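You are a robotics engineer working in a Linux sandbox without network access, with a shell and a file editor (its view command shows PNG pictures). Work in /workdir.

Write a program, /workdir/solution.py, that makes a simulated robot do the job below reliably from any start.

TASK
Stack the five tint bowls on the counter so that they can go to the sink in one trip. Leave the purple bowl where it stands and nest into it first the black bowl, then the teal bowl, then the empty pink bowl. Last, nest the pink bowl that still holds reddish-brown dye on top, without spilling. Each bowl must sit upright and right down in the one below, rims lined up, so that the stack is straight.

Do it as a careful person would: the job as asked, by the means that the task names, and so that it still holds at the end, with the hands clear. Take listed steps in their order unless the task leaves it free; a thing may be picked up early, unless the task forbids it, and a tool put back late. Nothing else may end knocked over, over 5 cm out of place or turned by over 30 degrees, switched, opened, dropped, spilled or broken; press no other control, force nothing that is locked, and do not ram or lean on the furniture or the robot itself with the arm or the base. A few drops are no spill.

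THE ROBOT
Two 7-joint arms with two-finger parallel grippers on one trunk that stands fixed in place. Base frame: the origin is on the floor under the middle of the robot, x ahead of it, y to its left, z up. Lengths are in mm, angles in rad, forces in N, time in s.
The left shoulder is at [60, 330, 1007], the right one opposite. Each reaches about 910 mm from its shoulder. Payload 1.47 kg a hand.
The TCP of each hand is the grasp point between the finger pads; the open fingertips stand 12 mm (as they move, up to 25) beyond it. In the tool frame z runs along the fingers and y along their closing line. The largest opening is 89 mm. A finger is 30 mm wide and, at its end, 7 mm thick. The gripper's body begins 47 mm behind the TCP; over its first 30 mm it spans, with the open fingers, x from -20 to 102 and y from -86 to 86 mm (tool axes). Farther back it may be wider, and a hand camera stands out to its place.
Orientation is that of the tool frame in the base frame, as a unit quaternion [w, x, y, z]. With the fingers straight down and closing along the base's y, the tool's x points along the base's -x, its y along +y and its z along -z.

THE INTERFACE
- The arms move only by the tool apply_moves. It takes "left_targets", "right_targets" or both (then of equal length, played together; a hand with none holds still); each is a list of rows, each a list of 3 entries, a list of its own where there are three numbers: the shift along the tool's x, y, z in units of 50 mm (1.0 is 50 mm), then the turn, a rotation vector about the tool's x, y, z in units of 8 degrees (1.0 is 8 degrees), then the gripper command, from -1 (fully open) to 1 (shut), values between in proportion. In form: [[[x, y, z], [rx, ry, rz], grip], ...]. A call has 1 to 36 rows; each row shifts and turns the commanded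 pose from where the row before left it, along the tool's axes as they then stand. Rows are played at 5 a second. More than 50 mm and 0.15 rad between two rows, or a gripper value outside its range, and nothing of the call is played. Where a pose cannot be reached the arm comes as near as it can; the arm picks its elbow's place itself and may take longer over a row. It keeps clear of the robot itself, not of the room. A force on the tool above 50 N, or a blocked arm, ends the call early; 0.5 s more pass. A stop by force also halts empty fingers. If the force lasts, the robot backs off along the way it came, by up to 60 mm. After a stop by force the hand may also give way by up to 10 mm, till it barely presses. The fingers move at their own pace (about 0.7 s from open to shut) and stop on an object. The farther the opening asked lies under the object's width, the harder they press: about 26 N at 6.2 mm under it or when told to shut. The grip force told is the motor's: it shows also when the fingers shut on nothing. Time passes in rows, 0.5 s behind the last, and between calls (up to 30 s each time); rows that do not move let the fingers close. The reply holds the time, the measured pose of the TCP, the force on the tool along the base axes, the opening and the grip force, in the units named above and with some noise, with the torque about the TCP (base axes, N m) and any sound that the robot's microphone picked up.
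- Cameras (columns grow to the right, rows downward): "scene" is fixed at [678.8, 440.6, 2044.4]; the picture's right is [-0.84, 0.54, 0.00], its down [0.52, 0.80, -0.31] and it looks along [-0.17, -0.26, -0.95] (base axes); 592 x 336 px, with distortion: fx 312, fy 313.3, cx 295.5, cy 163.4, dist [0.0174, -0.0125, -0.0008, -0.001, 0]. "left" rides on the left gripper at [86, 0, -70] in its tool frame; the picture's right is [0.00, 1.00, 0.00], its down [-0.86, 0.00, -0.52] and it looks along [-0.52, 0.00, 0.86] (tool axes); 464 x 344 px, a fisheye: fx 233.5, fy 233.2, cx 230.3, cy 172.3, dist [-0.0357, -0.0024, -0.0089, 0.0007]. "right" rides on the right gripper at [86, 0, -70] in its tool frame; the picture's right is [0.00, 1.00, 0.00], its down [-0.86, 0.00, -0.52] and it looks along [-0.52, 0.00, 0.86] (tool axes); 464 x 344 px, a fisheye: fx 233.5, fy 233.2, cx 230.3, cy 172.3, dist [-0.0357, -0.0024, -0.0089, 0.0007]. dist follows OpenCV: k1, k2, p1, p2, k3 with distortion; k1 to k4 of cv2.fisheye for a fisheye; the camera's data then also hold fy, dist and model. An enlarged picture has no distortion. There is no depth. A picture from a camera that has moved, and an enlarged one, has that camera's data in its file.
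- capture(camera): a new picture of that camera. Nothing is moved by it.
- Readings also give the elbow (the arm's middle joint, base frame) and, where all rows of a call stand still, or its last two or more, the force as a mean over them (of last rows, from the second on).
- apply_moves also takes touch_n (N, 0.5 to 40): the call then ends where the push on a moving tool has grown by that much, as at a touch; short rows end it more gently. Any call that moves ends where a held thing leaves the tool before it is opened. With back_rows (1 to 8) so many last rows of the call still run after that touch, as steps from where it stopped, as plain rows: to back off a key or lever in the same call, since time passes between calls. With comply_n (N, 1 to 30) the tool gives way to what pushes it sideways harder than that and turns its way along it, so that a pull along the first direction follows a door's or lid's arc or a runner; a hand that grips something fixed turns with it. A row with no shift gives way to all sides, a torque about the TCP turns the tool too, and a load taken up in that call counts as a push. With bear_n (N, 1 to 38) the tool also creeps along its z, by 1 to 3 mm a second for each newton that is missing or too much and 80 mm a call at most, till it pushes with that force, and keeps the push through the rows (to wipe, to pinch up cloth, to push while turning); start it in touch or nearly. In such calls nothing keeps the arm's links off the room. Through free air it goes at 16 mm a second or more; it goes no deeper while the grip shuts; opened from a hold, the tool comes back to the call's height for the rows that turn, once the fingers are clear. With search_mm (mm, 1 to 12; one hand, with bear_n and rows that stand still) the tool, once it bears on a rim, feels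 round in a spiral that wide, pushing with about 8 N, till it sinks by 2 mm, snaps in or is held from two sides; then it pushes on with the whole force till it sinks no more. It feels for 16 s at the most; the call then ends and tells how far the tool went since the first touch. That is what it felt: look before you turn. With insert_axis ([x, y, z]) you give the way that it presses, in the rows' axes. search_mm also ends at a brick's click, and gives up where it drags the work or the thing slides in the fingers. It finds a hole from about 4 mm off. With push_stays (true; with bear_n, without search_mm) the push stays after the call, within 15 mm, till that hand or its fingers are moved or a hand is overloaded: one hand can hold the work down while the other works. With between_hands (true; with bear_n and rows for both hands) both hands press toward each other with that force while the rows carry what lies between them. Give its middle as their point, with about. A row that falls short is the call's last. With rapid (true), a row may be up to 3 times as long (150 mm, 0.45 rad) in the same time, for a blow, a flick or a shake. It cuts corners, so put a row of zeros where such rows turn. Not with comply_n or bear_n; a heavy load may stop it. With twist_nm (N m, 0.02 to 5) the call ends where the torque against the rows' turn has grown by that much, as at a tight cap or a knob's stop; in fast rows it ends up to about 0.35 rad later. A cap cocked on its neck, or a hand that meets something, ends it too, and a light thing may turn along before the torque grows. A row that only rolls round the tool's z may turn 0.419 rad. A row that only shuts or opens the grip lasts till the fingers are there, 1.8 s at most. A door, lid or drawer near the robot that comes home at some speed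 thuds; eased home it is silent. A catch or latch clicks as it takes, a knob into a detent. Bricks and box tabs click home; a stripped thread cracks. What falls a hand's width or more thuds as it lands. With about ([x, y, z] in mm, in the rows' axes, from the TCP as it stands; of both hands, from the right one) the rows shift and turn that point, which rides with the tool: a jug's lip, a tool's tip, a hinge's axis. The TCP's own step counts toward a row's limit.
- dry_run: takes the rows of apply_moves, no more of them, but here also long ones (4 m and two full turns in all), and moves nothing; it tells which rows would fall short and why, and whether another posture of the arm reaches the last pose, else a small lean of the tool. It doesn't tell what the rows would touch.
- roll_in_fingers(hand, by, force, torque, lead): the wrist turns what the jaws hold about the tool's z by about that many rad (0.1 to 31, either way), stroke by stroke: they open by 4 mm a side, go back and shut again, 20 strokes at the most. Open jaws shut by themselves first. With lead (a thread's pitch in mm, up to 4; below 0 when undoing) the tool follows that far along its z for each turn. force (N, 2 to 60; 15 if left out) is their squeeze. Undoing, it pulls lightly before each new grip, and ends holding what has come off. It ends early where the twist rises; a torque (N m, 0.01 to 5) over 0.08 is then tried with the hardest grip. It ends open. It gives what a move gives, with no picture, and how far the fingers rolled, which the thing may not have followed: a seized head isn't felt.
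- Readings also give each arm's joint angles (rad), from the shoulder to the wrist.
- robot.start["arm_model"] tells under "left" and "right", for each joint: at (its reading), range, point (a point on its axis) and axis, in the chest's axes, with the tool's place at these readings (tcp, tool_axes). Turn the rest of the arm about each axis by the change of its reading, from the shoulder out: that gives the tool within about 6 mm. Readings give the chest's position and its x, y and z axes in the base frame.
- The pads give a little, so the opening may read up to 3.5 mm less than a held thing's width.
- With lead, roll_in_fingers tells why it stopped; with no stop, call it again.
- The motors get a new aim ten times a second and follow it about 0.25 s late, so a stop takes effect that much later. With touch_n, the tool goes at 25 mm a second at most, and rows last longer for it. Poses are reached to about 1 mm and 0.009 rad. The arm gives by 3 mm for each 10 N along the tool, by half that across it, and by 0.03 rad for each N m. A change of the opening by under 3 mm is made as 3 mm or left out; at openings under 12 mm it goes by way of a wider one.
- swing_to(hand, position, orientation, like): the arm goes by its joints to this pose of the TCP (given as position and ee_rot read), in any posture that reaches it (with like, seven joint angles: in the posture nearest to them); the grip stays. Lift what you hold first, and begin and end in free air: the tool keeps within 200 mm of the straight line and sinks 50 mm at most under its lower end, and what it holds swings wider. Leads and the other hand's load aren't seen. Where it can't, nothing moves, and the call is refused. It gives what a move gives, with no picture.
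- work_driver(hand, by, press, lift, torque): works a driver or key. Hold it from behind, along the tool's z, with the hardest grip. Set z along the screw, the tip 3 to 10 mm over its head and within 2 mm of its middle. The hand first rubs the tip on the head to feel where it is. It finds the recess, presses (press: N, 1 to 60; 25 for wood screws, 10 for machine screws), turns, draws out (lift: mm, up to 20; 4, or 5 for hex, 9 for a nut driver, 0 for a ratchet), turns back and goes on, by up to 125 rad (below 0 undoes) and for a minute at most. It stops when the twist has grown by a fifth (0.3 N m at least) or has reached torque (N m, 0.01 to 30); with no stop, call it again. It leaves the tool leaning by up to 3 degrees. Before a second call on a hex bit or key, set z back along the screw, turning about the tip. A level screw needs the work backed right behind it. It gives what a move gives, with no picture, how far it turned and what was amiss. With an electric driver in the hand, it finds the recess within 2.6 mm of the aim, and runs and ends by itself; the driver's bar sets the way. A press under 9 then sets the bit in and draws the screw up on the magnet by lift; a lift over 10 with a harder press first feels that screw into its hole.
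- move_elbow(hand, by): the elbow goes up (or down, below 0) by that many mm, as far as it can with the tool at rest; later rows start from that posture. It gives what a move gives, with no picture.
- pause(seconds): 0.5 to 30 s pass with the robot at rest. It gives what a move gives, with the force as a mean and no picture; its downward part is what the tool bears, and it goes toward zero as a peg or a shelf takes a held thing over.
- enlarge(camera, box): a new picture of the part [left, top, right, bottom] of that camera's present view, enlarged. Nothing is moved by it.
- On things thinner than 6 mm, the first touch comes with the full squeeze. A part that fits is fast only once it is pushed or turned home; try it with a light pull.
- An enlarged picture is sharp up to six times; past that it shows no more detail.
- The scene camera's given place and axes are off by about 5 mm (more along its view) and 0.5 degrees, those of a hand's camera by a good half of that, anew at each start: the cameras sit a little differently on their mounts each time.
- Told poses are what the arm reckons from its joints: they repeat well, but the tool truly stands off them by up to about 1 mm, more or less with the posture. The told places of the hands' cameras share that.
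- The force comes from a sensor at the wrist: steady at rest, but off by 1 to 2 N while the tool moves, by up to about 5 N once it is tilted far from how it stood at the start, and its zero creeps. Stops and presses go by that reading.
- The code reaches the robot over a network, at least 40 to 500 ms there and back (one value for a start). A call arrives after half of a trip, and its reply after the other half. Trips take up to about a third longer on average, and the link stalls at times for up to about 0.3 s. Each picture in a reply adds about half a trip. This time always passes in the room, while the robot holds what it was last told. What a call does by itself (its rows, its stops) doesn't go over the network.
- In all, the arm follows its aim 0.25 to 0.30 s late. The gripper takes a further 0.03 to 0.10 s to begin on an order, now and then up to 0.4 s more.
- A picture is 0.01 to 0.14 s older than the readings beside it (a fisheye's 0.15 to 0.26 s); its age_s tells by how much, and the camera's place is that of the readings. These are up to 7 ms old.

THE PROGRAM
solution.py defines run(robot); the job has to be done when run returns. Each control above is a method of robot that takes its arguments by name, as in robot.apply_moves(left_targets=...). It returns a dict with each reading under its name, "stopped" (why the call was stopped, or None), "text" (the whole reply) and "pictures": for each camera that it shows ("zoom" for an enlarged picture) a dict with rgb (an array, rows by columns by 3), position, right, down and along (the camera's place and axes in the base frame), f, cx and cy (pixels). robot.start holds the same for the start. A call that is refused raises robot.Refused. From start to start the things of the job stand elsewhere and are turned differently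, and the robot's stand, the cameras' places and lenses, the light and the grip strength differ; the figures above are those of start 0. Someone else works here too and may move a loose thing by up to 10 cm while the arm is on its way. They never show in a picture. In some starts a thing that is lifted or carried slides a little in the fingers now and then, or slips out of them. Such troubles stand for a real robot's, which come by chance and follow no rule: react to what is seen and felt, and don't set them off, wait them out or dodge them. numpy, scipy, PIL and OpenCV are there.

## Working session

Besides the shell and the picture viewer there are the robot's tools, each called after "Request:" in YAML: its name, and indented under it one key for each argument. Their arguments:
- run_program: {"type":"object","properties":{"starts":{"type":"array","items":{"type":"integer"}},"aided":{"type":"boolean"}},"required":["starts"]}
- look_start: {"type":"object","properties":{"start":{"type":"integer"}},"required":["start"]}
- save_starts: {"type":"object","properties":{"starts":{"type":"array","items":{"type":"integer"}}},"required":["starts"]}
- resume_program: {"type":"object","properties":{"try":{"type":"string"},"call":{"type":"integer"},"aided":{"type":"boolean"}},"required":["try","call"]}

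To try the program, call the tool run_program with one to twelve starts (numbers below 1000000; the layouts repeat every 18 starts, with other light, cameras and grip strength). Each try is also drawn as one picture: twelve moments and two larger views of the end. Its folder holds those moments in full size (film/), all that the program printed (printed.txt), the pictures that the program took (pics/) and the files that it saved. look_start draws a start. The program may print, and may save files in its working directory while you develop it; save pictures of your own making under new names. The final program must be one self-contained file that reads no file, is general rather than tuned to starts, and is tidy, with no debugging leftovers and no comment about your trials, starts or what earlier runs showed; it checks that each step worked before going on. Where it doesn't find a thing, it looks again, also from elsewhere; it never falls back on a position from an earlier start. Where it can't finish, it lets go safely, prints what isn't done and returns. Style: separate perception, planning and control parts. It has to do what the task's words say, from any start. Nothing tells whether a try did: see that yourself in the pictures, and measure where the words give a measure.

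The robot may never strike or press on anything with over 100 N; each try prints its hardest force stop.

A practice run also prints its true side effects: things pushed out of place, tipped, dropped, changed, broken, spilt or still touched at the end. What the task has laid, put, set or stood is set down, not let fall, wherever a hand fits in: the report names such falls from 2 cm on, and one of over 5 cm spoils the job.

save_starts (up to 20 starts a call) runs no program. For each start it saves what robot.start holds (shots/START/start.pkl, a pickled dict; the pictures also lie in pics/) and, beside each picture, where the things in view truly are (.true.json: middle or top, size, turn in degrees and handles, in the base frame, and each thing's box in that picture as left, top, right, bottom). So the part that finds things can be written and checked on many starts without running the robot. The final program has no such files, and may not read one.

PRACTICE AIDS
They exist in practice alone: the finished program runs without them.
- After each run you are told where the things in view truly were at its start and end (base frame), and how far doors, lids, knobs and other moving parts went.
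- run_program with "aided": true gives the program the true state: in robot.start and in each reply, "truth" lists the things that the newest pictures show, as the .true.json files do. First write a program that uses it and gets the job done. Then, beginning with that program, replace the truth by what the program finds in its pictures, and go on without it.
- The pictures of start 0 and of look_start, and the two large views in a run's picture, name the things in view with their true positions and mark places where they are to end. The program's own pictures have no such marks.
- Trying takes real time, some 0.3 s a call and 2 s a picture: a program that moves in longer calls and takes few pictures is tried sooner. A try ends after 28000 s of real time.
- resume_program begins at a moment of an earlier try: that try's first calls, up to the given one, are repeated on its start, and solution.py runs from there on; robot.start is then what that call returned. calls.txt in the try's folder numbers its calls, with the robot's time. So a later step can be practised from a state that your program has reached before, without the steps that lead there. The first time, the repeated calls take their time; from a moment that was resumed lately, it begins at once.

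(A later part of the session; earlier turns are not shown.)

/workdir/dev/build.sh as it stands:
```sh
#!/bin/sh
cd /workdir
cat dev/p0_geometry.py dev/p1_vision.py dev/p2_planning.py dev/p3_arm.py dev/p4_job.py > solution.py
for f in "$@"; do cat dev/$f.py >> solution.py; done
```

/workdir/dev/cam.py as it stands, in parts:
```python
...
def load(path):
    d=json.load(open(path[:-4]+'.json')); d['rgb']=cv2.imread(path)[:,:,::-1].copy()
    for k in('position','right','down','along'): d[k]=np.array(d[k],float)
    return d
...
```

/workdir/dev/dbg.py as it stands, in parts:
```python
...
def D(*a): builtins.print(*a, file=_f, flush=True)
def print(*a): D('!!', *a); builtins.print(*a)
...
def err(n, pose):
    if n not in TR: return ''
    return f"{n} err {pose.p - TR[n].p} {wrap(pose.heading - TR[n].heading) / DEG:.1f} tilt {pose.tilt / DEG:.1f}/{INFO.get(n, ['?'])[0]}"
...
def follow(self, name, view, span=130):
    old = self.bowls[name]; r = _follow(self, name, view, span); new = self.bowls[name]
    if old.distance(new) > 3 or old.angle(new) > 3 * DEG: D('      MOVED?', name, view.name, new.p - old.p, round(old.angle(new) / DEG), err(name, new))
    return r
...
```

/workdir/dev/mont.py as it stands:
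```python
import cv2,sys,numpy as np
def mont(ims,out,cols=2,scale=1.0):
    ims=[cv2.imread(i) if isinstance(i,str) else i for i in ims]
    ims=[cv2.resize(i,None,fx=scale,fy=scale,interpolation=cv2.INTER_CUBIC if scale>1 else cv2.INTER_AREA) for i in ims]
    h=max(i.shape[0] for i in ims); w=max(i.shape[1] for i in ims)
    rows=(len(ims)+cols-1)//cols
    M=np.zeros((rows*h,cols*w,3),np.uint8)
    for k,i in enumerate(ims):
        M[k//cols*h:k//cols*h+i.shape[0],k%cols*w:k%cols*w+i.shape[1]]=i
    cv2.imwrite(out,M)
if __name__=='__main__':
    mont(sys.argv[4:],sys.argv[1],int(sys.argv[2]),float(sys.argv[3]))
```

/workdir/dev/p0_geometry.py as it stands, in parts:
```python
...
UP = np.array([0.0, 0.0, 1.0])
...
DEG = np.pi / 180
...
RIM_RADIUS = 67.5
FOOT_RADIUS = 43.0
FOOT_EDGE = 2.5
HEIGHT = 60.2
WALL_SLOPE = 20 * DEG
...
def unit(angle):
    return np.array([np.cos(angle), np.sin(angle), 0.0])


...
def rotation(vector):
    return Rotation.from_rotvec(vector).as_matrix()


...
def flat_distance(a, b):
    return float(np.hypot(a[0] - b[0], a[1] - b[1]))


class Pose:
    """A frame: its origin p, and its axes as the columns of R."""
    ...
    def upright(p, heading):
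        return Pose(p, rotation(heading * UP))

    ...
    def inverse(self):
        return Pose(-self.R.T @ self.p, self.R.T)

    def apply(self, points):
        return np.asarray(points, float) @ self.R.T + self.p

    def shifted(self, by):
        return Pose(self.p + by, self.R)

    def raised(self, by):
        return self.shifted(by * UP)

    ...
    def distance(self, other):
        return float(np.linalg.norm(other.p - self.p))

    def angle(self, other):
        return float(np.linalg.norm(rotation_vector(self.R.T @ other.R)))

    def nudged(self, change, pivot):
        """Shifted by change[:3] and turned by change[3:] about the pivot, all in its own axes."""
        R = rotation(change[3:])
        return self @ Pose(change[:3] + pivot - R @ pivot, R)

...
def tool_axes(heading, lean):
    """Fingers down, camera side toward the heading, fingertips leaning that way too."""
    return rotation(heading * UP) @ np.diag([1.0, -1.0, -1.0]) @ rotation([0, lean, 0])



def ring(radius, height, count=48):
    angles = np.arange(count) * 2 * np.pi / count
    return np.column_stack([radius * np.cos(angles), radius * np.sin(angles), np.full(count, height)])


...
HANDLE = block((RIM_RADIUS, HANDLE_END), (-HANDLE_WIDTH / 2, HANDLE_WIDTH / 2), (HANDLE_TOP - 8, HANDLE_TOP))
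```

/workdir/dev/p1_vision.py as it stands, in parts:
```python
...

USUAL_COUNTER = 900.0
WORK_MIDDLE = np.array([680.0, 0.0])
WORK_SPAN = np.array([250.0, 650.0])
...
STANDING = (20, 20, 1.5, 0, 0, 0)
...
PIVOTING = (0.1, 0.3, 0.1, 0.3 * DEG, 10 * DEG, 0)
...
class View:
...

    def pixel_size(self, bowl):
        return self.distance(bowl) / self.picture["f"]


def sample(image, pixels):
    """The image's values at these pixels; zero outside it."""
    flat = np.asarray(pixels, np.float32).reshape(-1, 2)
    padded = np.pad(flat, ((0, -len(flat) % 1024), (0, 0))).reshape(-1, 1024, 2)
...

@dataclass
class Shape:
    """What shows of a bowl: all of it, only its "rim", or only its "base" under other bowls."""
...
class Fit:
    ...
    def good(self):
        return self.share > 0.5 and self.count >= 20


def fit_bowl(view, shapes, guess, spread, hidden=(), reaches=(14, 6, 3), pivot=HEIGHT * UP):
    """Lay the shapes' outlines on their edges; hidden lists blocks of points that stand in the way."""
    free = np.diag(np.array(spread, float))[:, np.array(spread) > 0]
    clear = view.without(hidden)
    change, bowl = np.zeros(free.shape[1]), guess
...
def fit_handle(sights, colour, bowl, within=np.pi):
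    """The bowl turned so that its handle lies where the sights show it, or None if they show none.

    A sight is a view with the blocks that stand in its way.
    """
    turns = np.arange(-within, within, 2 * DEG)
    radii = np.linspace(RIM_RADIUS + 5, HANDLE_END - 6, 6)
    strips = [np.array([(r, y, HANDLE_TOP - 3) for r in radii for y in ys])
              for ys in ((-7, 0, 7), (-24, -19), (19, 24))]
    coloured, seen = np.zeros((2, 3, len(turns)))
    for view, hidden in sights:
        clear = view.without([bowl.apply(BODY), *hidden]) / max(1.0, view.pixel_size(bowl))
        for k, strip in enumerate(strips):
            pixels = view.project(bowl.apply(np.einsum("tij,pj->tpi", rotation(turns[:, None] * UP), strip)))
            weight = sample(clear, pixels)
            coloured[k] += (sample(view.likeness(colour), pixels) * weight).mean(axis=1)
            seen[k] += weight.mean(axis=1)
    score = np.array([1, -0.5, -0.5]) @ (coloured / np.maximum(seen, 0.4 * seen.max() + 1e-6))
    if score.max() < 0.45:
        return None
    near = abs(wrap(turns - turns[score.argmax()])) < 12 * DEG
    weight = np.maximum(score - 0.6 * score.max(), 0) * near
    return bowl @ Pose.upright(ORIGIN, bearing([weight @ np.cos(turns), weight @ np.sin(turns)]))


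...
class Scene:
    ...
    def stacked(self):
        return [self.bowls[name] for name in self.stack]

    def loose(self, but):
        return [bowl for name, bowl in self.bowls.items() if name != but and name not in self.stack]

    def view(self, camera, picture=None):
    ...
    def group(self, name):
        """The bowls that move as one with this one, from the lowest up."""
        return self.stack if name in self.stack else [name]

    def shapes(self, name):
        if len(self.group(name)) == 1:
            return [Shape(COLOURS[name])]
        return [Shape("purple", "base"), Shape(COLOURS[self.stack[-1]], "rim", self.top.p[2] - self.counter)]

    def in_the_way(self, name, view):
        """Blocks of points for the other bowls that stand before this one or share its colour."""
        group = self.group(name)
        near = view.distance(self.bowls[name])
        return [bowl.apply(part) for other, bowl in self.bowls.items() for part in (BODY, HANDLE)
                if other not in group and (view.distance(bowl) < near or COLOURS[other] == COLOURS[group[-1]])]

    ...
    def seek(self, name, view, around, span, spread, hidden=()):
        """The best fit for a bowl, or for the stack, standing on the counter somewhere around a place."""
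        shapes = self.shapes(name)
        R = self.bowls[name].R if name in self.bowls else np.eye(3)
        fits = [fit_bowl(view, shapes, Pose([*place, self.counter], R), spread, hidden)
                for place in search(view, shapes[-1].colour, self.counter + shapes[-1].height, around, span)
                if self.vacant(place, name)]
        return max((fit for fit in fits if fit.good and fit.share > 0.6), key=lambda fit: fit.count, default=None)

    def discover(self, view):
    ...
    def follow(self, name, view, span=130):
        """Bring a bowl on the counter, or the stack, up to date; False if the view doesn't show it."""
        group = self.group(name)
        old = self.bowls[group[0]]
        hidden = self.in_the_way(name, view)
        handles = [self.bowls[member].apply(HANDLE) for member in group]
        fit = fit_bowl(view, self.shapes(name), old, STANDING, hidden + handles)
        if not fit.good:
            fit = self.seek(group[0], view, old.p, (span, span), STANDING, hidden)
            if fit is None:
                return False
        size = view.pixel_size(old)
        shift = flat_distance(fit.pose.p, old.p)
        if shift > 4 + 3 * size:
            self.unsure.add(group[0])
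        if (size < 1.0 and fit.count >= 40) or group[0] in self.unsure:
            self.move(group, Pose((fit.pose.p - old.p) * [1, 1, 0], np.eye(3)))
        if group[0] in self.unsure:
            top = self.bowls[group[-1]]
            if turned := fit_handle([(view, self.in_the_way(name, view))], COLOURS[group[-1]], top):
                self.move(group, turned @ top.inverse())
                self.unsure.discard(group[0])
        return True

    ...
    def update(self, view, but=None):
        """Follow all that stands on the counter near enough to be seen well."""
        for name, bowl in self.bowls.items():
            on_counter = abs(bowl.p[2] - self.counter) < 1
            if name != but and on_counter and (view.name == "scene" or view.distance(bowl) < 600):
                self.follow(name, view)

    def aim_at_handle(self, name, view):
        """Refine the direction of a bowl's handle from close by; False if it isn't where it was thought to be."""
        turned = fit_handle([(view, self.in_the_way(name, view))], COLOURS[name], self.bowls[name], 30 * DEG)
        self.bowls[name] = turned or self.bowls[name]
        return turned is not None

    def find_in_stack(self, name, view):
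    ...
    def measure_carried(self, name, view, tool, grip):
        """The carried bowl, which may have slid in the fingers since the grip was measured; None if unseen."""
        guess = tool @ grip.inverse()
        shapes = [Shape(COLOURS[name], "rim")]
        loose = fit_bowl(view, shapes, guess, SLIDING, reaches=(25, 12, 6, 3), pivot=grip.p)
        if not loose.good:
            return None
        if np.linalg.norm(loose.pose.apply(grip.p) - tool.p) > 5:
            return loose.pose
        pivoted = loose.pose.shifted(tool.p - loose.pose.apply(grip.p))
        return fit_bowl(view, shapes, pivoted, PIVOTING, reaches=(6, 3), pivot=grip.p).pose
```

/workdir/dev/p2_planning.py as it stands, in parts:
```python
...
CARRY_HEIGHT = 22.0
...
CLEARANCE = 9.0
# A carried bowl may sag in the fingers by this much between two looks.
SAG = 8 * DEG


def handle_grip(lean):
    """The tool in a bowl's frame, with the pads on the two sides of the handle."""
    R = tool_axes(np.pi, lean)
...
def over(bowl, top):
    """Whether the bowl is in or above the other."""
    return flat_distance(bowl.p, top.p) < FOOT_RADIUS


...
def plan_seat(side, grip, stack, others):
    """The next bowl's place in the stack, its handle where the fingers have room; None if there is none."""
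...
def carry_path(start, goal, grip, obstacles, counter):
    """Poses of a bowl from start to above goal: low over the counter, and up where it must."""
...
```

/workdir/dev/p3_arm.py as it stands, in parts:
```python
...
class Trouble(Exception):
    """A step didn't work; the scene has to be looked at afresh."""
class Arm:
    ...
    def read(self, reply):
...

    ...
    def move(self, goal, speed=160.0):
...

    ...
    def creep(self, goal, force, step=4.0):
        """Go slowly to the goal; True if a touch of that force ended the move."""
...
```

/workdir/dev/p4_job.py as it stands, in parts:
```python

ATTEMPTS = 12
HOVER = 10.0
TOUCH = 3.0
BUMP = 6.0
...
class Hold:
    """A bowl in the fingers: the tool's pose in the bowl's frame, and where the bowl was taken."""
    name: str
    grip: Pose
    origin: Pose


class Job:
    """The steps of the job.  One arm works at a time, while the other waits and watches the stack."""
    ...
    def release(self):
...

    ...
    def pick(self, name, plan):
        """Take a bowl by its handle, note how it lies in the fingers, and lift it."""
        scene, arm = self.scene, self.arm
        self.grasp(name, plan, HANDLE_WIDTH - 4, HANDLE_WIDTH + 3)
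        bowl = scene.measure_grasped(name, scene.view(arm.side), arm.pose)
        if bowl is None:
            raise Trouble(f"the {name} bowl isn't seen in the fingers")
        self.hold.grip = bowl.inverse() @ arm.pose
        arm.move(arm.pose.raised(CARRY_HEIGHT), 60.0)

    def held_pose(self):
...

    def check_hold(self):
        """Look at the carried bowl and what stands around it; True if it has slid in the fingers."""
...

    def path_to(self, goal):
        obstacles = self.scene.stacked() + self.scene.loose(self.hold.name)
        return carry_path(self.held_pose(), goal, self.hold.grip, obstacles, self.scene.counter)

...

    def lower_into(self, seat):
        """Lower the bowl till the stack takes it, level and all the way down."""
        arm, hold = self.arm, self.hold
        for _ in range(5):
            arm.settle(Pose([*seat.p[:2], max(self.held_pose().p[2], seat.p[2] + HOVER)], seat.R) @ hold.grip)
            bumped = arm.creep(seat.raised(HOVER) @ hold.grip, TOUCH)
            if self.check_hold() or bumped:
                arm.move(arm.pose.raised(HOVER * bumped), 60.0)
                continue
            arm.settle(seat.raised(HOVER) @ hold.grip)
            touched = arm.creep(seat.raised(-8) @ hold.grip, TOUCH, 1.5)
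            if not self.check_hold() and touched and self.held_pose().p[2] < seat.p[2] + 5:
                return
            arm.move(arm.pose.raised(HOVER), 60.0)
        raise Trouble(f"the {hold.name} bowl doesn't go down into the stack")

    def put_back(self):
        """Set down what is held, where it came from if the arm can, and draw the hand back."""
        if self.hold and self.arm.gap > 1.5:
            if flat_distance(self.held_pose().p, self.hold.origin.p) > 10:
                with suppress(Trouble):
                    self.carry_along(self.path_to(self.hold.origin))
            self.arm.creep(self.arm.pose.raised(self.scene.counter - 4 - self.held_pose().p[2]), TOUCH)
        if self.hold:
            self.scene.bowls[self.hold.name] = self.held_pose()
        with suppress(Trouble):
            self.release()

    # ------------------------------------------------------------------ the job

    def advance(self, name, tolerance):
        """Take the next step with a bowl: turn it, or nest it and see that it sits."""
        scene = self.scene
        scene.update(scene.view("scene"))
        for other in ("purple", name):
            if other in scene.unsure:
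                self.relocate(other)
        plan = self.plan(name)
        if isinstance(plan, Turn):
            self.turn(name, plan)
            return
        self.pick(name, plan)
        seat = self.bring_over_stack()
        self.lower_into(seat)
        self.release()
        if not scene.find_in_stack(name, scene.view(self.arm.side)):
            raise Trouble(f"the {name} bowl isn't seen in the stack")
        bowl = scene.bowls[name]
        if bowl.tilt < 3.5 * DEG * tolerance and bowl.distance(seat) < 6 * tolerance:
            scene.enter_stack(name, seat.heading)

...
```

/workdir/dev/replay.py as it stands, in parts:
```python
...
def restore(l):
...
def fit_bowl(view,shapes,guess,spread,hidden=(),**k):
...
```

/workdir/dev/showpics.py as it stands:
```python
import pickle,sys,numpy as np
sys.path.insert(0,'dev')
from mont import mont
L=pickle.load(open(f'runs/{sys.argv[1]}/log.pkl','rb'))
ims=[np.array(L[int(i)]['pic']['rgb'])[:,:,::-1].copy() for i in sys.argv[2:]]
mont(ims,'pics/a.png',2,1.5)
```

```bash
cd /workdir; cat > dev/t_follow.py <<'E'
exec(open('dev/replay.py').read().split("if __name__")[0])
import itertools
def outline_variant(foot, lo):
    def outline(self, eye):
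        lift = self.height * UP
        rim, ft = ring(RIM_RADIUS, HEIGHT, 72) + lift, ring(FOOT_RADIUS, FOOT_EDGE, 72) + lift
        around = np.cross(UP, ring(1.0, 0.0, 72))
        slope = 0.0 if self.shows == "rim" else WALL_SLOPE
        near = ((eye - rim) * ring(np.cos(slope), -np.sin(slope), 72)).sum(axis=1) > 0
        rows = []
        if self.shows != "base":
            rows += [(rim[k], around[k], HEIGHT * UP + lift) for k in np.nonzero(~near)[0]]
        if self.shows != "rim":
            if foot: rows += [(ft[k], around[k], FOOT_EDGE * UP + lift) for k in np.nonzero(near)[0][::2]]
            for k in np.nonzero(near != np.roll(near, 1))[0]:
                rise = rim[k] - ft[k]
                for point in ft[k] + np.linspace(lo, 0.9, 8 if foot else 5)[:, None] * rise:
                    rows.append((point, rise / HEIGHT, point * UP))
        return np.array(rows).reshape(-1, 3, 3)
    return outline
variants={'old':Shape.outline,'nofoot':outline_variant(False,0.55)}
rng=np.random.default_rng(0); rows=[]
for run_ in ('008_start0','008_start12','008_start13'):
    L=pickle.load(open(f'runs/{run_}/log.pkl','rb'))
    for i,l in enumerate(L):
        if i<10: continue
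        s,v=restore(l)
        for n,(p,h) in l['true'].items():
            if n in s.bowls and n not in s.stack[1:]:
                if abs(s.bowls[n].p[2]-s.counter)>1 or abs(p[2]-905)>1: continue
                t=Pose.upright([*p[:2],s.counter],h)
                s.move(s.group(n), t@s.bowls[n].inverse())
        for n,(p,h) in l['true'].items():
            if n in s.stack[1:] or abs(s.bowls[n].p[2]-s.counter)>1 or abs(p[2]-905)>1: continue
            old=s.bowls[n]
            if v.name!='scene' and v.distance(old)>600: continue
            g=s.group(n); hid=s.in_the_way(n,v)+[s.bowls[m].apply(HANDLE) for m in g]
            sight=s.bowls[g[-1]].apply(HEIGHT*UP)-v.camera.p; sight/=np.linalg.norm(sight)
            guess=old.shifted([*rng.normal(0,2,2),0])
            for vn,o in variants.items():
                Shape.outline=o
                f=fit_bowl(v,s.shapes(n),guess,STANDING,hid)
                e=(f.pose.p-old.p)*[1,1,0]
                rows.append(dict(run=run_,i=i,n=n,top=g[-1],k=len(g),cam=v.name,var=vn,el=np.degrees(np.arcsin(-sight[2])),size=v.pixel_size(old),count=f.count,share=f.share,good=f.good,err=np.linalg.norm(e),across=np.linalg.norm(np.cross(e,sight)),sought=sum(x.sought for x in f.edges)))
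pickle.dump(rows,open('dev/follow_rows.pkl','wb'))
for vn in variants:
  print(vn)
  for stack in (0,1):
    for lo,hi in ((0,20),(20,30),(30,38),(38,45),(45,55),(55,90),(-1,-1)):
        R=[r for r in rows if r['var']==vn and (r['k']>1)==stack and ((r['cam']=='scene') if lo<0 else (r['cam']!='scene' and lo<=r['el']<hi))]
        G=[r for r in R if r['good']]
        if G: print('  stack' if stack else '  single',lo,hi,len(R),len(G),'err',np.percentile([r['err'] for r in G],[50,90,100]),'across',np.percentile([r['across'] for r in G],[50,90,100]),'count',np.percentile([r['count'] for r in G],[0,50,100]))
E
time python3 dev/t_follow.py
```

```text
old
  single 0 20 66 8 err [ 4.9 12.1 14.6] across [1.7 3.1 4.2] count [23. 43. 54.]
  single 20 30 117 39 err [ 3.6  9.6 12.9] across [2.  4.4 5.6] count [21. 31. 62.]
  single 30 38 53 24 err [1.9 2.8 3.4] across [1.4 1.9 2.7] count [20.  23.5 57. ]
  single 38 45 18 17 err [1.4 2.4 2.7] across [1.3 2.1 2.1] count [34. 51. 65.]
  single 45 55 80 72 err [1.1 2.3 3.6] across [0.9 2.1 2.6] count [29. 67. 70.]
  single 55 90 9 3 err [1.2 1.6 1.7] across [1.1 1.5 1.6] count [20. 27. 29.]
  single -1 -1 118 116 err [2.9 3.4 3.8] across [2.8 3.2 3.7] count [21. 63. 75.]
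  stack 0 20 31 5 err [ 6.6 14.9 18.6] across [2.9 3.6 3.9] count [25. 43. 47.]
  stack 20 30 79 21 err [ 3.3 11.2 13.6] across [1.8 5.1 5.9] count [20. 24. 31.]
  stack 45 55 14 1 err [1. 1. 1.] across [0.9 0.9 0.9] count [38. 38. 38.]
  stack -1 -1 42 27 err [1.6 2.2 3.3] across [1.6 2.1 3.3] count [22. 34. 35.]
nofoot
  single 0 20 66 5 err [ 8.1 12.6 15.5] across [2.2 3.7 4. ] count [22. 32. 44.]
  single 20 30 117 13 err [3.  6.7 8.3] across [1.8 3.8 4.1] count [20. 24. 37.]
  single 30 38 53 13 err [1.4 2.7 3.3] across [1.2 1.6 2.6] count [22. 46. 53.]
  single 38 45 18 17 err [1.4 2.5 3. ] across [1.3 2.3 2.3] count [22. 51. 57.]
  single 45 55 80 72 err [0.9 2.3 3.8] across [0.8 2.1 2.7] count [26. 67. 68.]
  single 55 90 9 3 err [1.2 1.6 1.7] across [1.1 1.5 1.6] count [20. 27. 29.]
  single -1 -1 118 116 err [2.7 3.3 3.8] across [2.5 3.2 3.7] count [21. 61. 65.]
  stack 0 20 31 2 err [ 9.1 10.5 10.8] across [2.9 3.4 3.5] count [34.  34.5 35. ]
  stack 20 30 79 6 err [1.3 1.9 2.2] across [0.8 1.3 1.3] count [23. 24. 26.]
  stack 45 55 14 1 err [1. 1. 1.] across [0.9 0.9 0.9] count [38. 38. 38.]
  stack -1 -1 42 27 err [1.6 2.2 3.3] across [1.6 2.1 3.3] count [22. 34. 35.]
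real	0m16.854s
user	0m15.347s
sys	0m1.586s
```

```bash
cd /workdir; python3 dev/showpics.py 008_start12 17 59 16 71
```

```text
(no output)
```

View /workdir/pics/a.png

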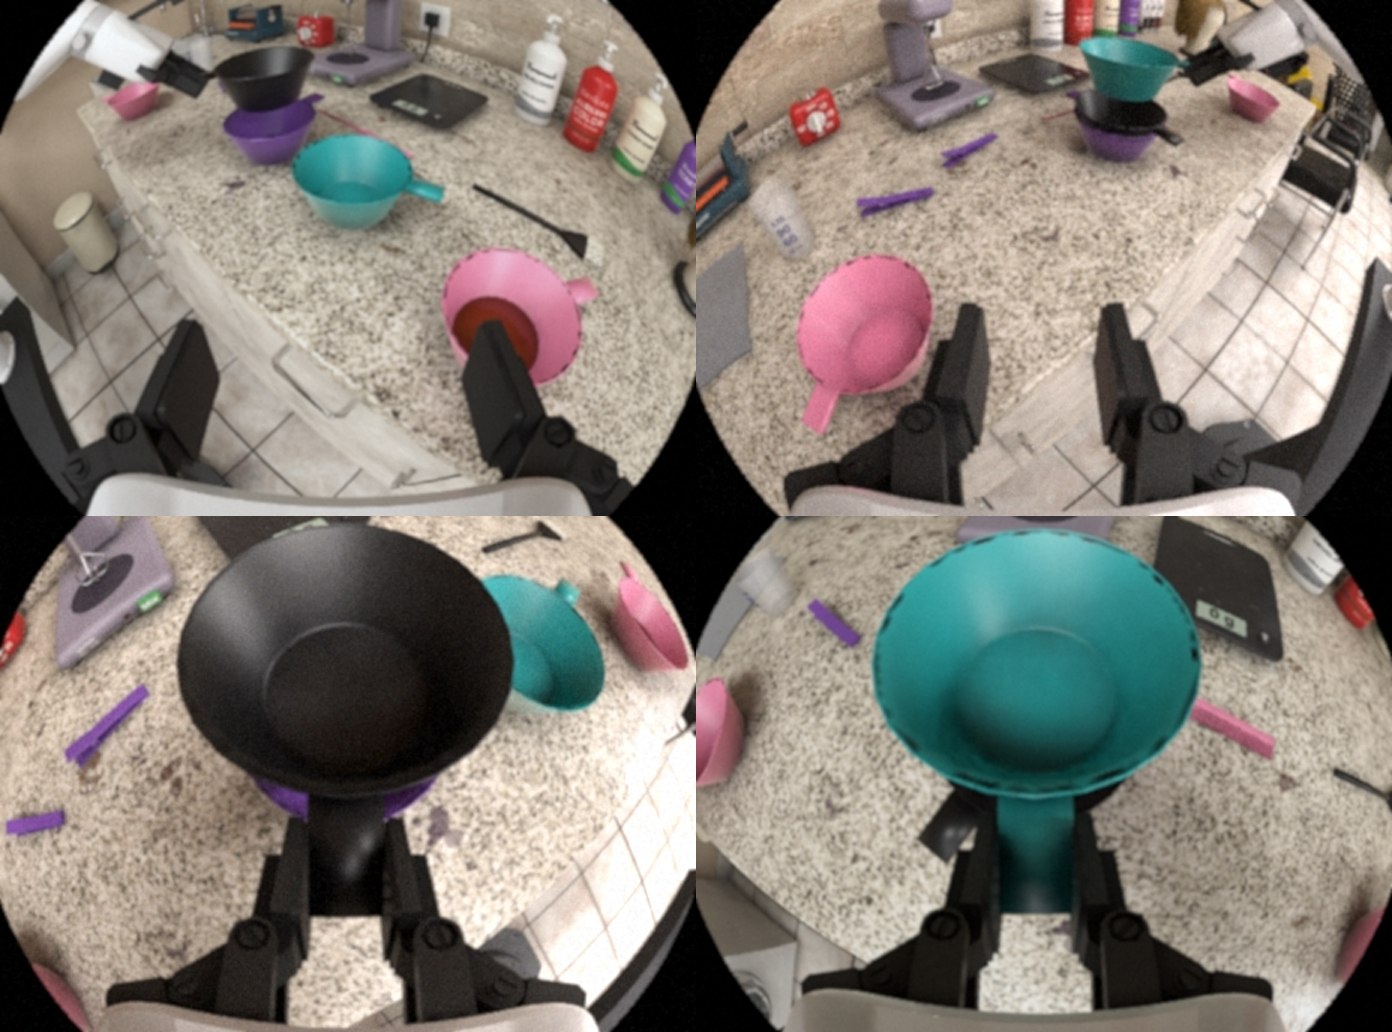

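```bash
cd /workdir; python3 - <<'E'
import re
def sub(path, old, new):
    s=open(path).read(); assert s.count(old)==1,(path,old,s.count(old)); open(path,'w').write(s.replace(old,new))
V='dev/p1_vision.py'
sub('dev/p0_geometry.py','''rotation([0, lean, 0])



def ring''','''rotation([0, lean, 0])


def ring''')
sub(V,'''    def pixel_size(self, bowl):
        return self.distance(bowl) / self.picture["f"]
''','''    def pixel_size(self, bowl):
        return self.distance(bowl) / self.picture["f"]

    def sight(self, bowl):
        """The direction in which the camera sees a bowl."""
        return (bowl.apply(0.7 * HEIGHT * UP) - self.camera.p) / self.distance(bowl)
''')
sub(V,'''/ max(1.0, view.pixel_size(bowl))''','''/ np.sqrt(max(1.0, view.pixel_size(bowl)))''')
sub(V,'''np.maximum(seen, 0.4 * seen.max() + 1e-6))''','''np.maximum(seen, 0.4 * min(seen.max(), 0.7) + 1e-6))''')
sub(V,'''        return max((fit for fit in fits if fit.good and fit.share > 0.6), key=lambda fit: fit.count, default=None)
''','''        return max((fit for fit in fits if fit.convincing), key=lambda fit: fit.count, default=None)
''')
sub(V,'''        return self.share > 0.5 and self.count >= 20
''','''        return self.share > 0.5 and self.count >= 20

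    @property
    def convincing(self):
        """Good enough for a place where no bowl was expected."""
        return self.share > 0.6 and self.count >= 26
''')
sub(V,'''        size = view.pixel_size(old)
        shift = flat_distance(fit.pose.p, old.p)
        if shift > 4 + 3 * size:
            self.unsure.add(group[0])
        if (size < 1.0 and fit.count >= 40) or group[0] in self.unsure:
            self.move(group, Pose((fit.pose.p - old.p) * [1, 1, 0], np.eye(3)))
        if group[0] in self.unsure:
''','''        size, sight = view.pixel_size(old), view.sight(fit.pose)
        shift = (fit.pose.p - old.p) * [1, 1, 0]
        # A view from the side tells little of how far away a bowl is.
        steep = -sight[2] > np.sin(STEEP)
        if np.linalg.norm(np.cross(shift, sight)) > 6 + size:
            self.unsure.add(group[0])
        if group[0] in self.unsure or (steep and size < 1.0 and fit.count >= 40):
            self.move(group, Pose(shift, np.eye(3)))
        if group[0] in self.unsure and steep:
''')
sub(V,'''USUAL_COUNTER = 900.0
''','''STEEP = 40 * DEG
USUAL_COUNTER = 900.0
''')
sub(V,'''        self.bowls[name] = turned or self.bowls[name]
        return turned is not None
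''','''        if turned:
            self.bowls[name] = turned
            self.unsure.discard(name)
        return turned is not None
''')
sub(V,'''        if np.linalg.norm(loose.pose.apply(grip.p) - tool.p) > 5:
            return loose.pose
        pivoted = loose.pose.shifted(tool.p - loose.pose.apply(grip.p))
        return fit_bowl(view, shapes, pivoted, PIVOTING, reaches=(6, 3), pivot=grip.p).pose
''','''        pivoted = fit_bowl(view, shapes, guess, PIVOTING, reaches=(25, 12, 6, 3), pivot=grip.p)
        shifted = np.linalg.norm(loose.pose.apply(grip.p) - tool.p) > 5
        return loose.pose if shifted or not pivoted.good else pivoted.pose
''')
P='dev/p2_planning.py'
sub(P,'''SAG = 8 * DEG
''','''SAG = 8 * DEG
# One that has swung right down hangs at this angle.
HANG = 70 * DEG
LEG = 48.0
''')
sub(P,'''@dataclass
class Pick:''','''def is_low(bowl, counter):
    return bowl.p[2] < counter + CARRY_HEIGHT + 10


def first_leg(path, counter):
    """The part of a carry that needs no further look: all that stays low, or else a short stretch."""
    low = list(takewhile(lambda pose: is_low(pose, counter), path))
    legs = int(flat_distance(path[0].p, path[-1].p) / LEG) + 1
    return max(low, path[:(len(path) - 1) // legs + 1], key=len)


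def righting_path(tool, grip, place, obstacles):
    """Tool poses that take a hanging bowl to a place, set the edge of its foot down and draw it upright."""
    edge = np.array([-FOOT_RADIUS, 0.0, 0.0])
    arc = [Pose(place.nudged(np.array([0, 0, 0, 0, -tilt, 0]), edge).apply(grip.p), place.R @ grip.R)
           for tilt in np.linspace(HANG, 0, 15)]
    high = max(bowl.p[2] for bowl in obstacles) + HEIGHT + CLEARANCE + np.linalg.norm(grip.p - edge)
    return [pose.raised(high - pose.p[2]) for pose in (tool, arc[0])] + arc


@dataclass
class Pick:''')
J='dev/p4_job.py'
sub(J,'''    origin: Pose

''','''    origin: Pose
    hanging: bool = False

''')
sub(J,'''        if bowl is None:
            raise Trouble(f"the {hold.name} bowl isn't seen in the fingers")
        grip = bowl''','''        if bowl is None or bowl.tilt > 25 * DEG:
            hold.hanging = True
            raise Trouble(f"the {hold.name} bowl has swung down in the fingers")
        grip = bowl''')
s=open(J).read()
a=s.index('    def path_to(self, goal):'); b=s.index('    def lower_into(self, seat):')
s=s[:a]+'''    def check_stack(self):
        """Look at the stack with whichever camera the carried bowl leaves a clear view."""
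        scene, bowl = self.scene, self.held_pose()
        if over(bowl, scene.top):
            scene.follow("purple", scene.view(self.idle.side))
        if is_low(bowl, scene.counter) or "purple" in scene.unsure:
            scene.update(scene.view("scene"), but=self.hold.name)
        if "purple" in scene.unsure:
            raise Trouble("the stack isn't where it stood")

    def obstacles(self):
        return self.scene.stacked() + self.scene.loose(self.hold.name)

    def path_to(self, goal):
        return carry_path(self.held_pose(), goal, self.hold.grip, self.obstacles(), self.scene.counter)

    def carry_along(self, path):
        self.arm.follow([pose @ self.hold.grip for pose in path], 110.0, 0.4)

    def bring_over_stack(self):
        """Carry the bowl, level, to above its seat, with a look after each leg of the way."""
        scene = self.scene
        for _ in range(MAX_LEGS):
            self.check_hold()
            self.check_stack()
            bowl = self.held_pose()
            seat = plan_seat(self.arm.side, self.hold.grip, scene.stacked(), scene.loose(self.hold.name))
            if seat is None:
                raise Trouble(f"the {self.arm.side} arm can't reach the stack with this grip")
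            if flat_distance(bowl.p, seat.pose.p) < 5 and bowl.angle(seat.pose) < 5 * DEG:
                return seat.pose
            self.carry_along(first_leg(self.path_to(seat.pose), scene.counter))
        raise Trouble(f"the {self.hold.name} bowl didn't come to rest over the stack")

'''+s[b:]
a=s.index('    def put_back(self):'); b=s.index('    # ------------------------------------------------------------------ the job')
s=s[:a]+'''    def put_back(self):
        """Set down what is held, where it came from if the arm can, and draw the hand back."""
        arm, hold, counter = self.arm, self.hold, self.scene.counter
        if hold and arm.gap > 1.5:
            with suppress(Trouble):
                if hold.hanging:
                    arm.follow(righting_path(arm.pose, hold.grip, hold.origin, self.obstacles()), 70.0)
                elif flat_distance(self.held_pose().p, hold.origin.p) > 10:
                    self.carry_along(self.path_to(hold.origin))
            with suppress(Trouble):
                arm.creep(arm.pose.raised(counter - 4 - self.held_pose().p[2]), TOUCH)
        if hold:
            self.scene.bowls[hold.name] = self.held_pose()
        with suppress(Trouble):
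            self.release()

'''+s[b:]
s=s.replace('''ATTEMPTS = 12
''','''ATTEMPTS = 12
MAX_LEGS = 20
''').replace('''        scene.update(scene.view("scene"))
        for other in ("purple", name):''','''        scene.update(scene.view("scene"), but=name if name in scene.unsure else None)
        for other in ("purple", name):''')
open(J,'w').write(s)
E
cat > dev/t_update.py <<'E'
exec(open('dev/replay.py').read().split("if __name__")[0])
rng=np.random.default_rng(0); fp=0; n_=0; T=[]
for run_ in sys.argv[1:]:
    L=pickle.load(open(f'runs/{run_}/log.pkl','rb'))
    for i,l in enumerate(L):
        if i<10: continue
        s,v=restore(l); skip=set()
        for n,(p,h) in l['true'].items():
            if n in s.bowls and n not in s.stack[1:]:
                if abs(s.bowls[n].p[2]-s.counter)>1 or abs(p[2]-905)>1: skip.add(n); continue
                s.move(s.group(n), Pose.upright([*p[:2],s.counter],h)@s.bowls[n].inverse())
        true=dict(s.bowls)
        for n in l['true']:
            if n in s.stack[1:] or n in skip or (v.name!='scene' and v.distance(true[n])>600): continue
            s.bowls=dict(true); s.unsure=set(); r=s.follow(n,v); n_+=1
            d=flat_distance(s.bowls[n].p,true[n].p)
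            if s.unsure or d>3.5: print('FP',run_,i,v.name,n,s.stack[-1],s.unsure,round(d,1))
            s.bowls=dict(true); s.unsure=set()
            sh=rng.uniform(30,100)*unit(rng.uniform(0,7)); s.move(s.group(n),Pose(sh,np.eye(3)))
            r2=s.follow(n,v); d=flat_distance(s.bowls[n].p,true[n].p)
            T.append((v.name=='scene',len(s.group(n))>1,r,r2,bool(s.unsure),d,s.bowls[n].angle(true[n])/DEG))
            if r2 and not s.unsure and (d>4 or T[-1][-1]>6): print('wrong',run_,i,v.name,n,s.stack[-1],round(d,1),round(T[-1][-1]),sh)
T=np.array(T,float)
for sc in (0,1):
    for st in (0,1):
        t=T[(T[:,0]==sc)&(T[:,1]==st)]; print('scene' if sc else 'hand','stack' if st else 'single',len(t),'seen',t[:,2].sum(),'found moved',t[:,3].sum(),'left unsure',t[:,4].sum())
E
time python3 dev/t_update.py 008_start0 008_start12 008_start13
```

```text
wrong 008_start0 22 scene pink black 5.2 2 [35.  20.3  0. ]
wrong 008_start12 54 scene pink black 4.9 2 [ 29.6 -32.    0. ]
wrong 008_start12 89 scene pink black 5.4 2 [ 29.5 -30.9   0. ]
wrong 008_start13 33 scene dye black 5.0 1 [-36.8  19.2   0. ]
wrong 008_start13 81 scene purple teal 1.7 8 [53.6  5.   0. ]
wrong 008_start13 91 scene purple pink 1.7 8 [40.2 24.   0. ]
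hand single 343 seen 163.0 found moved 132.0 left unsure 44.0
hand stack 156 seen 26.0 found moved 14.0 left unsure 13.0
scene single 118 seen 116.0 found moved 115.0 left unsure 1.0
scene stack 42 seen 27.0 found moved 27.0 left unsure 2.0
real	0m42.371s
user	0m40.331s
sys	0m2.065s
```

```bash
cd /workdir; python3 - <<'E'
s=open('dev/dbg.py').read()
s=s.replace('''    if old.distance(new) > 3''','''    if name == 'purple' and (view.name == 'scene' or r): D('      stack seen' if r else '      stack NOT seen', view.name, err(name, new))
    if old.distance(new) > 3''')
open('dev/dbg.py','w').write(s)
E
dev/build.sh dbg; python3 -c "import solution"
```

```text
(no output)
```

Request:
run_program:
  starts: [12,13,0,6]
  aided: true

```text
start 12: the program ran to its end; ended at 331 s after 197 calls; force stops 0; side effects: none; picture: runs/009_start12/film.png
truly, at the start (base frame, mm): black tint bowl middle [742.0, 264.0, 936.0], turned 6.0 degrees; purple tint bowl top [740.0, 92.0, 909.0], turned 0.0 degrees; teal tint bowl middle [727.0, -97.0, 936.0], turned -73.0 degrees; black bowl top [724.0, 262.0, 909.0], turned 6.0 degrees; pink tint bowl middle [656.0, 527.0, 936.0], turned 125.0 degrees; teal bowl top [721.0, -79.0, 909.0], turned -73.0 degrees; pink tint bowl middle [683.0, -315.0, 936.0], turned -36.0 degrees; pink tint bowl top [667.0, 512.0, 909.0], turned 125.0 degrees
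truly, at the end (base frame, mm): black tint bowl middle [725.0, 102.0, 949.0], turned 142.0 degrees; teal tint bowl middle [724.0, 79.0, 963.0], turned -145.0 degrees; black bowl top [741.0, 91.0, 923.0], turned 142.0 degrees; pink tint bowl middle [721.0, 90.0, 978.0], turned 179.0 degrees; teal bowl top [740.0, 91.0, 937.0], turned -145.0 degrees; pink tint bowl middle [724.0, 78.0, 991.0], turned -145.0 degrees; pink tint bowl top [739.0, 91.0, 951.0], turned 179.0 degrees; second purple clip jaw middle [850.0, 412.0, 917.0], turned to -0.0 degrees (shut 0.0, open 28.0); purple sectioning clip middle [849.0, 410.0, 910.0], turned -110.0 degrees; foil drawer middle [738.0, -163.0, 770.0], slid to 0.0 (shut 0.0, open 352.0); black tint brush middle [869.0, -283.0, 908.0], turned -86.0 degrees; measuring beaker middle [880.0, 560.0, 955.0], turned -90.0 degrees; tint drawer middle [738.0, 262.0, 770.0], slid to 0.0 (shut 0.0, open 352.0)
truly, parts that move: foil drawer slides from 0 (shut) to 352 (open) mm: 0 at the start, 0 to 0 on the way, 0 at the end; second purple clip jaw turns from 0 (shut) to 28 (open) degrees: -0 at the start, -0 to -0 on the way, -0 at the end; first purple clip jaw turns from 0 (shut) to 28 (open) degrees: -0 at the start, -0 to -0 on the way, -0 at the end; tint drawer slides from 0 (shut) to 352 (open) mm: 0 at the start, 0 to 0 on the way, 0 at the end; color mixer start button slides from 0 (shut) to 3 (open) mm: -0 at the start, -0 to -0 on the way, -0 at the end; color scale tare button slides from 0 (shut) to 2 (open) mm: -0 at the start, -0 to -0 on the way, -0 at the end; top roller drawer slides from 0 (shut) to 352 (open) mm: 0 at the start, 0 to 0 on the way, 0 at the end; top perm drawer slides from 0 (shut) to 352 (open) mm: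 0 at the start, 0 to 0 on the way, 0 at the end
The five bowls are stacked.

start 13: the program ran to its end; ended at 424 s after 203 calls; force stops 0; side effects: none; picture: runs/009_start13/film.png
truly, at the start (base frame, mm): black tint bowl middle [699.0, 311.0, 936.0], turned 0.0 degrees; purple tint bowl top [740.0, 131.0, 909.0], turned 0.0 degrees; teal tint bowl middle [615.0, -57.0, 936.0], turned -3.0 degrees; black bowl top [680.0, 311.0, 909.0], turned 0.0 degrees; pink tint bowl middle [679.0, 553.0, 936.0], turned 45.0 degrees; teal bowl top [597.0, -56.0, 909.0], turned -3.0 degrees; pink tint bowl middle [710.0, -338.0, 936.0], turned -148.0 degrees; pink tint bowl top [666.0, 540.0, 909.0], turned 45.0 degrees
truly, at the end (base frame, mm): black tint bowl middle [722.0, 133.0, 949.0], turned 179.0 degrees; teal tint bowl middle [724.0, 122.0, 963.0], turned -146.0 degrees; black bowl top [741.0, 133.0, 923.0], turned 179.0 degrees; pink tint bowl middle [725.0, 144.0, 978.0], turned 142.0 degrees; teal bowl top [741.0, 133.0, 937.0], turned -146.0 degrees; pink tint bowl middle [724.0, 122.0, 992.0], turned -145.0 degrees; pink tint bowl top [739.0, 133.0, 951.0], turned 142.0 degrees; second purple clip jaw middle [850.0, 450.0, 917.0], turned to -0.0 degrees (shut 0.0, open 28.0); purple sectioning clip middle [849.0, 448.0, 910.0], turned -110.0 degrees; foil drawer middle [738.0, -163.0, 770.0], slid to 0.0 (shut 0.0, open 352.0); measuring beaker middle [880.0, 560.0, 955.0], turned -90.0 degrees; black tint brush middle [869.0, -244.0, 908.0], turned -86.0 degrees
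truly, parts that move: foil drawer slides from 0 (shut) to 352 (open) mm: 0 at the start, 0 to 0 on the way, 0 at the end; first purple clip jaw turns from 0 (shut) to 28 (open) degrees: -0 at the start, -0 to -0 on the way, -0 at the end; second purple clip jaw turns from 0 (shut) to 28 (open) degrees: -0 at the start, -0 to -0 on the way, -0 at the end; tint drawer slides from 0 (shut) to 352 (open) mm: 0 at the start, 0 to 0 on the way, 0 at the end; color mixer start button slides from 0 (shut) to 3 (open) mm: -0 at the start, -0 to -0 on the way, -0 at the end; color scale tare button slides from 0 (shut) to 2 (open) mm: -0 at the start, -0 to -0 on the way, -0 at the end; top roller drawer slides from 0 (shut) to 352 (open) mm: 0 at the start, 0 to 0 on the way, 0 at the end; top perm drawer slides from 0 (shut) to 352 (open) mm: 0 at the start, 0 to 0 on the way, 0 at the end
The five bowls are stacked.

start 0: the program ran to its end; ended at 402 s after 229 calls; force stops 0; side effects: none; picture: runs/009_start0/film.png
truly, at the start (base frame, mm): black tint bowl middle [649.0, 304.0, 936.0], turned 0.0 degrees; purple tint bowl top [690.0, 124.0, 909.0], turned 0.0 degrees; teal tint bowl middle [575.0, -101.0, 936.0], turned 14.0 degrees; black bowl top [630.0, 304.0, 909.0], turned 0.0 degrees; pink tint bowl middle [602.0, 541.0, 936.0], turned 82.0 degrees; teal bowl top [557.0, -106.0, 909.0], turned 14.0 degrees; pink tint bowl middle [589.0, -340.0, 936.0], turned 92.0 degrees; pink tint bowl top [599.0, 523.0, 909.0], turned 82.0 degrees
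truly, at the end (base frame, mm): black tint bowl middle [672.0, 127.0, 950.0], turned 179.0 degrees; purple tint bowl top [690.0, 127.0, 909.0], turned -1.0 degrees; teal tint bowl middle [675.0, 116.0, 964.0], turned -145.0 degrees; black bowl top [690.0, 127.0, 923.0], turned 179.0 degrees; pink tint bowl middle [675.0, 138.0, 978.0], turned 144.0 degrees; teal bowl top [690.0, 127.0, 937.0], turned -145.0 degrees; pink tint bowl middle [589.0, -340.0, 936.0], turned 92.0 degrees; pink tint bowl top [690.0, 127.0, 952.0], turned 144.0 degrees; black tint brush middle [819.0, -251.0, 908.0], turned -86.0 degrees; second purple clip jaw middle [800.0, 444.0, 917.0], turned to -0.0 degrees (shut 0.0, open 28.0); purple sectioning clip middle [799.0, 442.0, 910.0], turned -110.0 degrees; foil drawer middle [688.0, -163.0, 770.0], slid to 0.0 (shut 0.0, open 352.0); measuring beaker middle [830.0, 560.0, 955.0], turned -90.0 degrees; first purple clip jaw middle [830.0, 303.0, 917.0], turned to -0.0 degrees (shut 0.0, open 28.0); purple sectioning clip middle [830.0, 302.0, 910.0], turned -80.0 degrees; pink tail comb middle [810.0, 59.0, 907.0], turned -95.0 degrees
truly, parts that move: foil drawer slides from 0 (shut) to 352 (open) mm: 0 at the start, 0 to 0 on the way, 0 at the end; second purple clip jaw turns from 0 (shut) to 28 (open) degrees: -0 at the start, -0 to -0 on the way, -0 at the end; first purple clip jaw turns from 0 (shut) to 28 (open) degrees: -0 at the start, -0 to -0 on the way, -0 at the end; tint drawer slides from 0 (shut) to 352 (open) mm: 0 at the start, 0 to 0 on the way, 0 at the end; top roller drawer slides from 0 (shut) to 352 (open) mm: 0 at the start, 0 to 0 on the way, 0 at the end; color mixer start button slides from 0 (shut) to 3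 (open) mm: -0 at the start, -0 to -0 on the way, -0 at the end; color scale tare button slides from 0 (shut) to 2 (open) mm: -0 at the start, -0 to -0 on the way, -0 at the end
Trying again: the right arm fell short of its aim.
Trying again: the right arm fell short of its aim.
Trying again: the right arm fell short of its aim.
Trying again: the right arm fell short of its aim.
Trying again: the right arm fell short of its aim.
Trying again: the right arm fell short of its aim.
Trying again: the right arm fell short of its aim.
Trying again: the right arm refused a move: row 1 steps farther than a row can; nothing moved.
Trying again: the right arm refused a move: row 1 steps farther than a row can; nothing moved.
Trying again: the right arm refused a move: row 1 steps farther than a row can; nothing moved.
Trying again: the right arm refused a move: row 1 steps farther than a row can; nothing moved.
Trying again: the right arm refused a move: row 1 steps farther than a row can; nothing moved.
Not done: the dye bowl couldn't be nested. Still to nest: dye.

start 6: the program ran to its end; ended at 376 s after 177 calls; force stops 0; side effects: none; picture: runs/009_start6/film.png
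truly, at the start (base frame, mm): black tint bowl middle [772.0, 246.0, 936.0], turned -94.0 degrees; purple tint bowl top [802.0, 65.0, 909.0], turned -178.0 degrees; teal tint bowl middle [747.0, -136.0, 936.0], turned -175.0 degrees; black bowl top [773.0, 264.0, 909.0], turned -94.0 degrees; pink tint bowl middle [661.0, 462.0, 936.0], turned 99.0 degrees; teal bowl top [765.0, -134.0, 909.0], turned -175.0 degrees; pink tint bowl middle [749.0, -402.0, 936.0], turned -163.0 degrees; pink tint bowl top [664.0, 444.0, 909.0], turned 99.0 degrees
truly, at the end (base frame, mm): black tint bowl middle [787.0, 77.0, 949.0], turned 147.0 degrees; teal tint bowl middle [787.0, 55.0, 963.0], turned -141.0 degrees; black bowl top [803.0, 67.0, 923.0], turned 147.0 degrees; pink tint bowl middle [783.0, 65.0, 977.0], turned -177.0 degrees; teal bowl top [803.0, 67.0, 937.0], turned -141.0 degrees; pink tint bowl middle [787.0, 54.0, 992.0], turned -141.0 degrees; pink tint bowl top [802.0, 66.0, 951.0], turned -177.0 degrees; second purple clip jaw middle [900.0, 397.0, 917.0], turned to -0.0 degrees (shut 0.0, open 28.0); purple sectioning clip middle [899.0, 395.0, 910.0], turned -110.0 degrees
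truly, parts that move: first purple clip jaw turns from 0 (shut) to 28 (open) degrees: -0 at the start, -0 to -0 on the way, -0 at the end; second purple clip jaw turns from 0 (shut) to 28 (open) degrees: -0 at the start, -0 to -0 on the way, -0 at the end; tint drawer slides from 0 (shut) to 352 (open) mm: 0 at the start, 0 to 0 on the way, 0 at the end; color mixer whisk turns from 0 (shut) to 360 (open) degrees: -0 at the start, -0 to -0 on the way, -0 at the end; color mixer start button slides from 0 (shut) to 3 (open) mm: -0 at the start, -0 to -0 on the way, -0 at the end; foil drawer slides from 0 (shut) to 352 (open) mm: 0 at the start, 0 to 0 on the way, 0 at the end; color scale tare button slides from 0 (shut) to 2 (open) mm: -0 at the start, -0 to -0 on the way, -0 at the end; top roller drawer slides from 0 (shut) to 352 (open) mm: 0 at the start, 0 to 0 on the way, 0 at the end
The five bowls are stacked.
```

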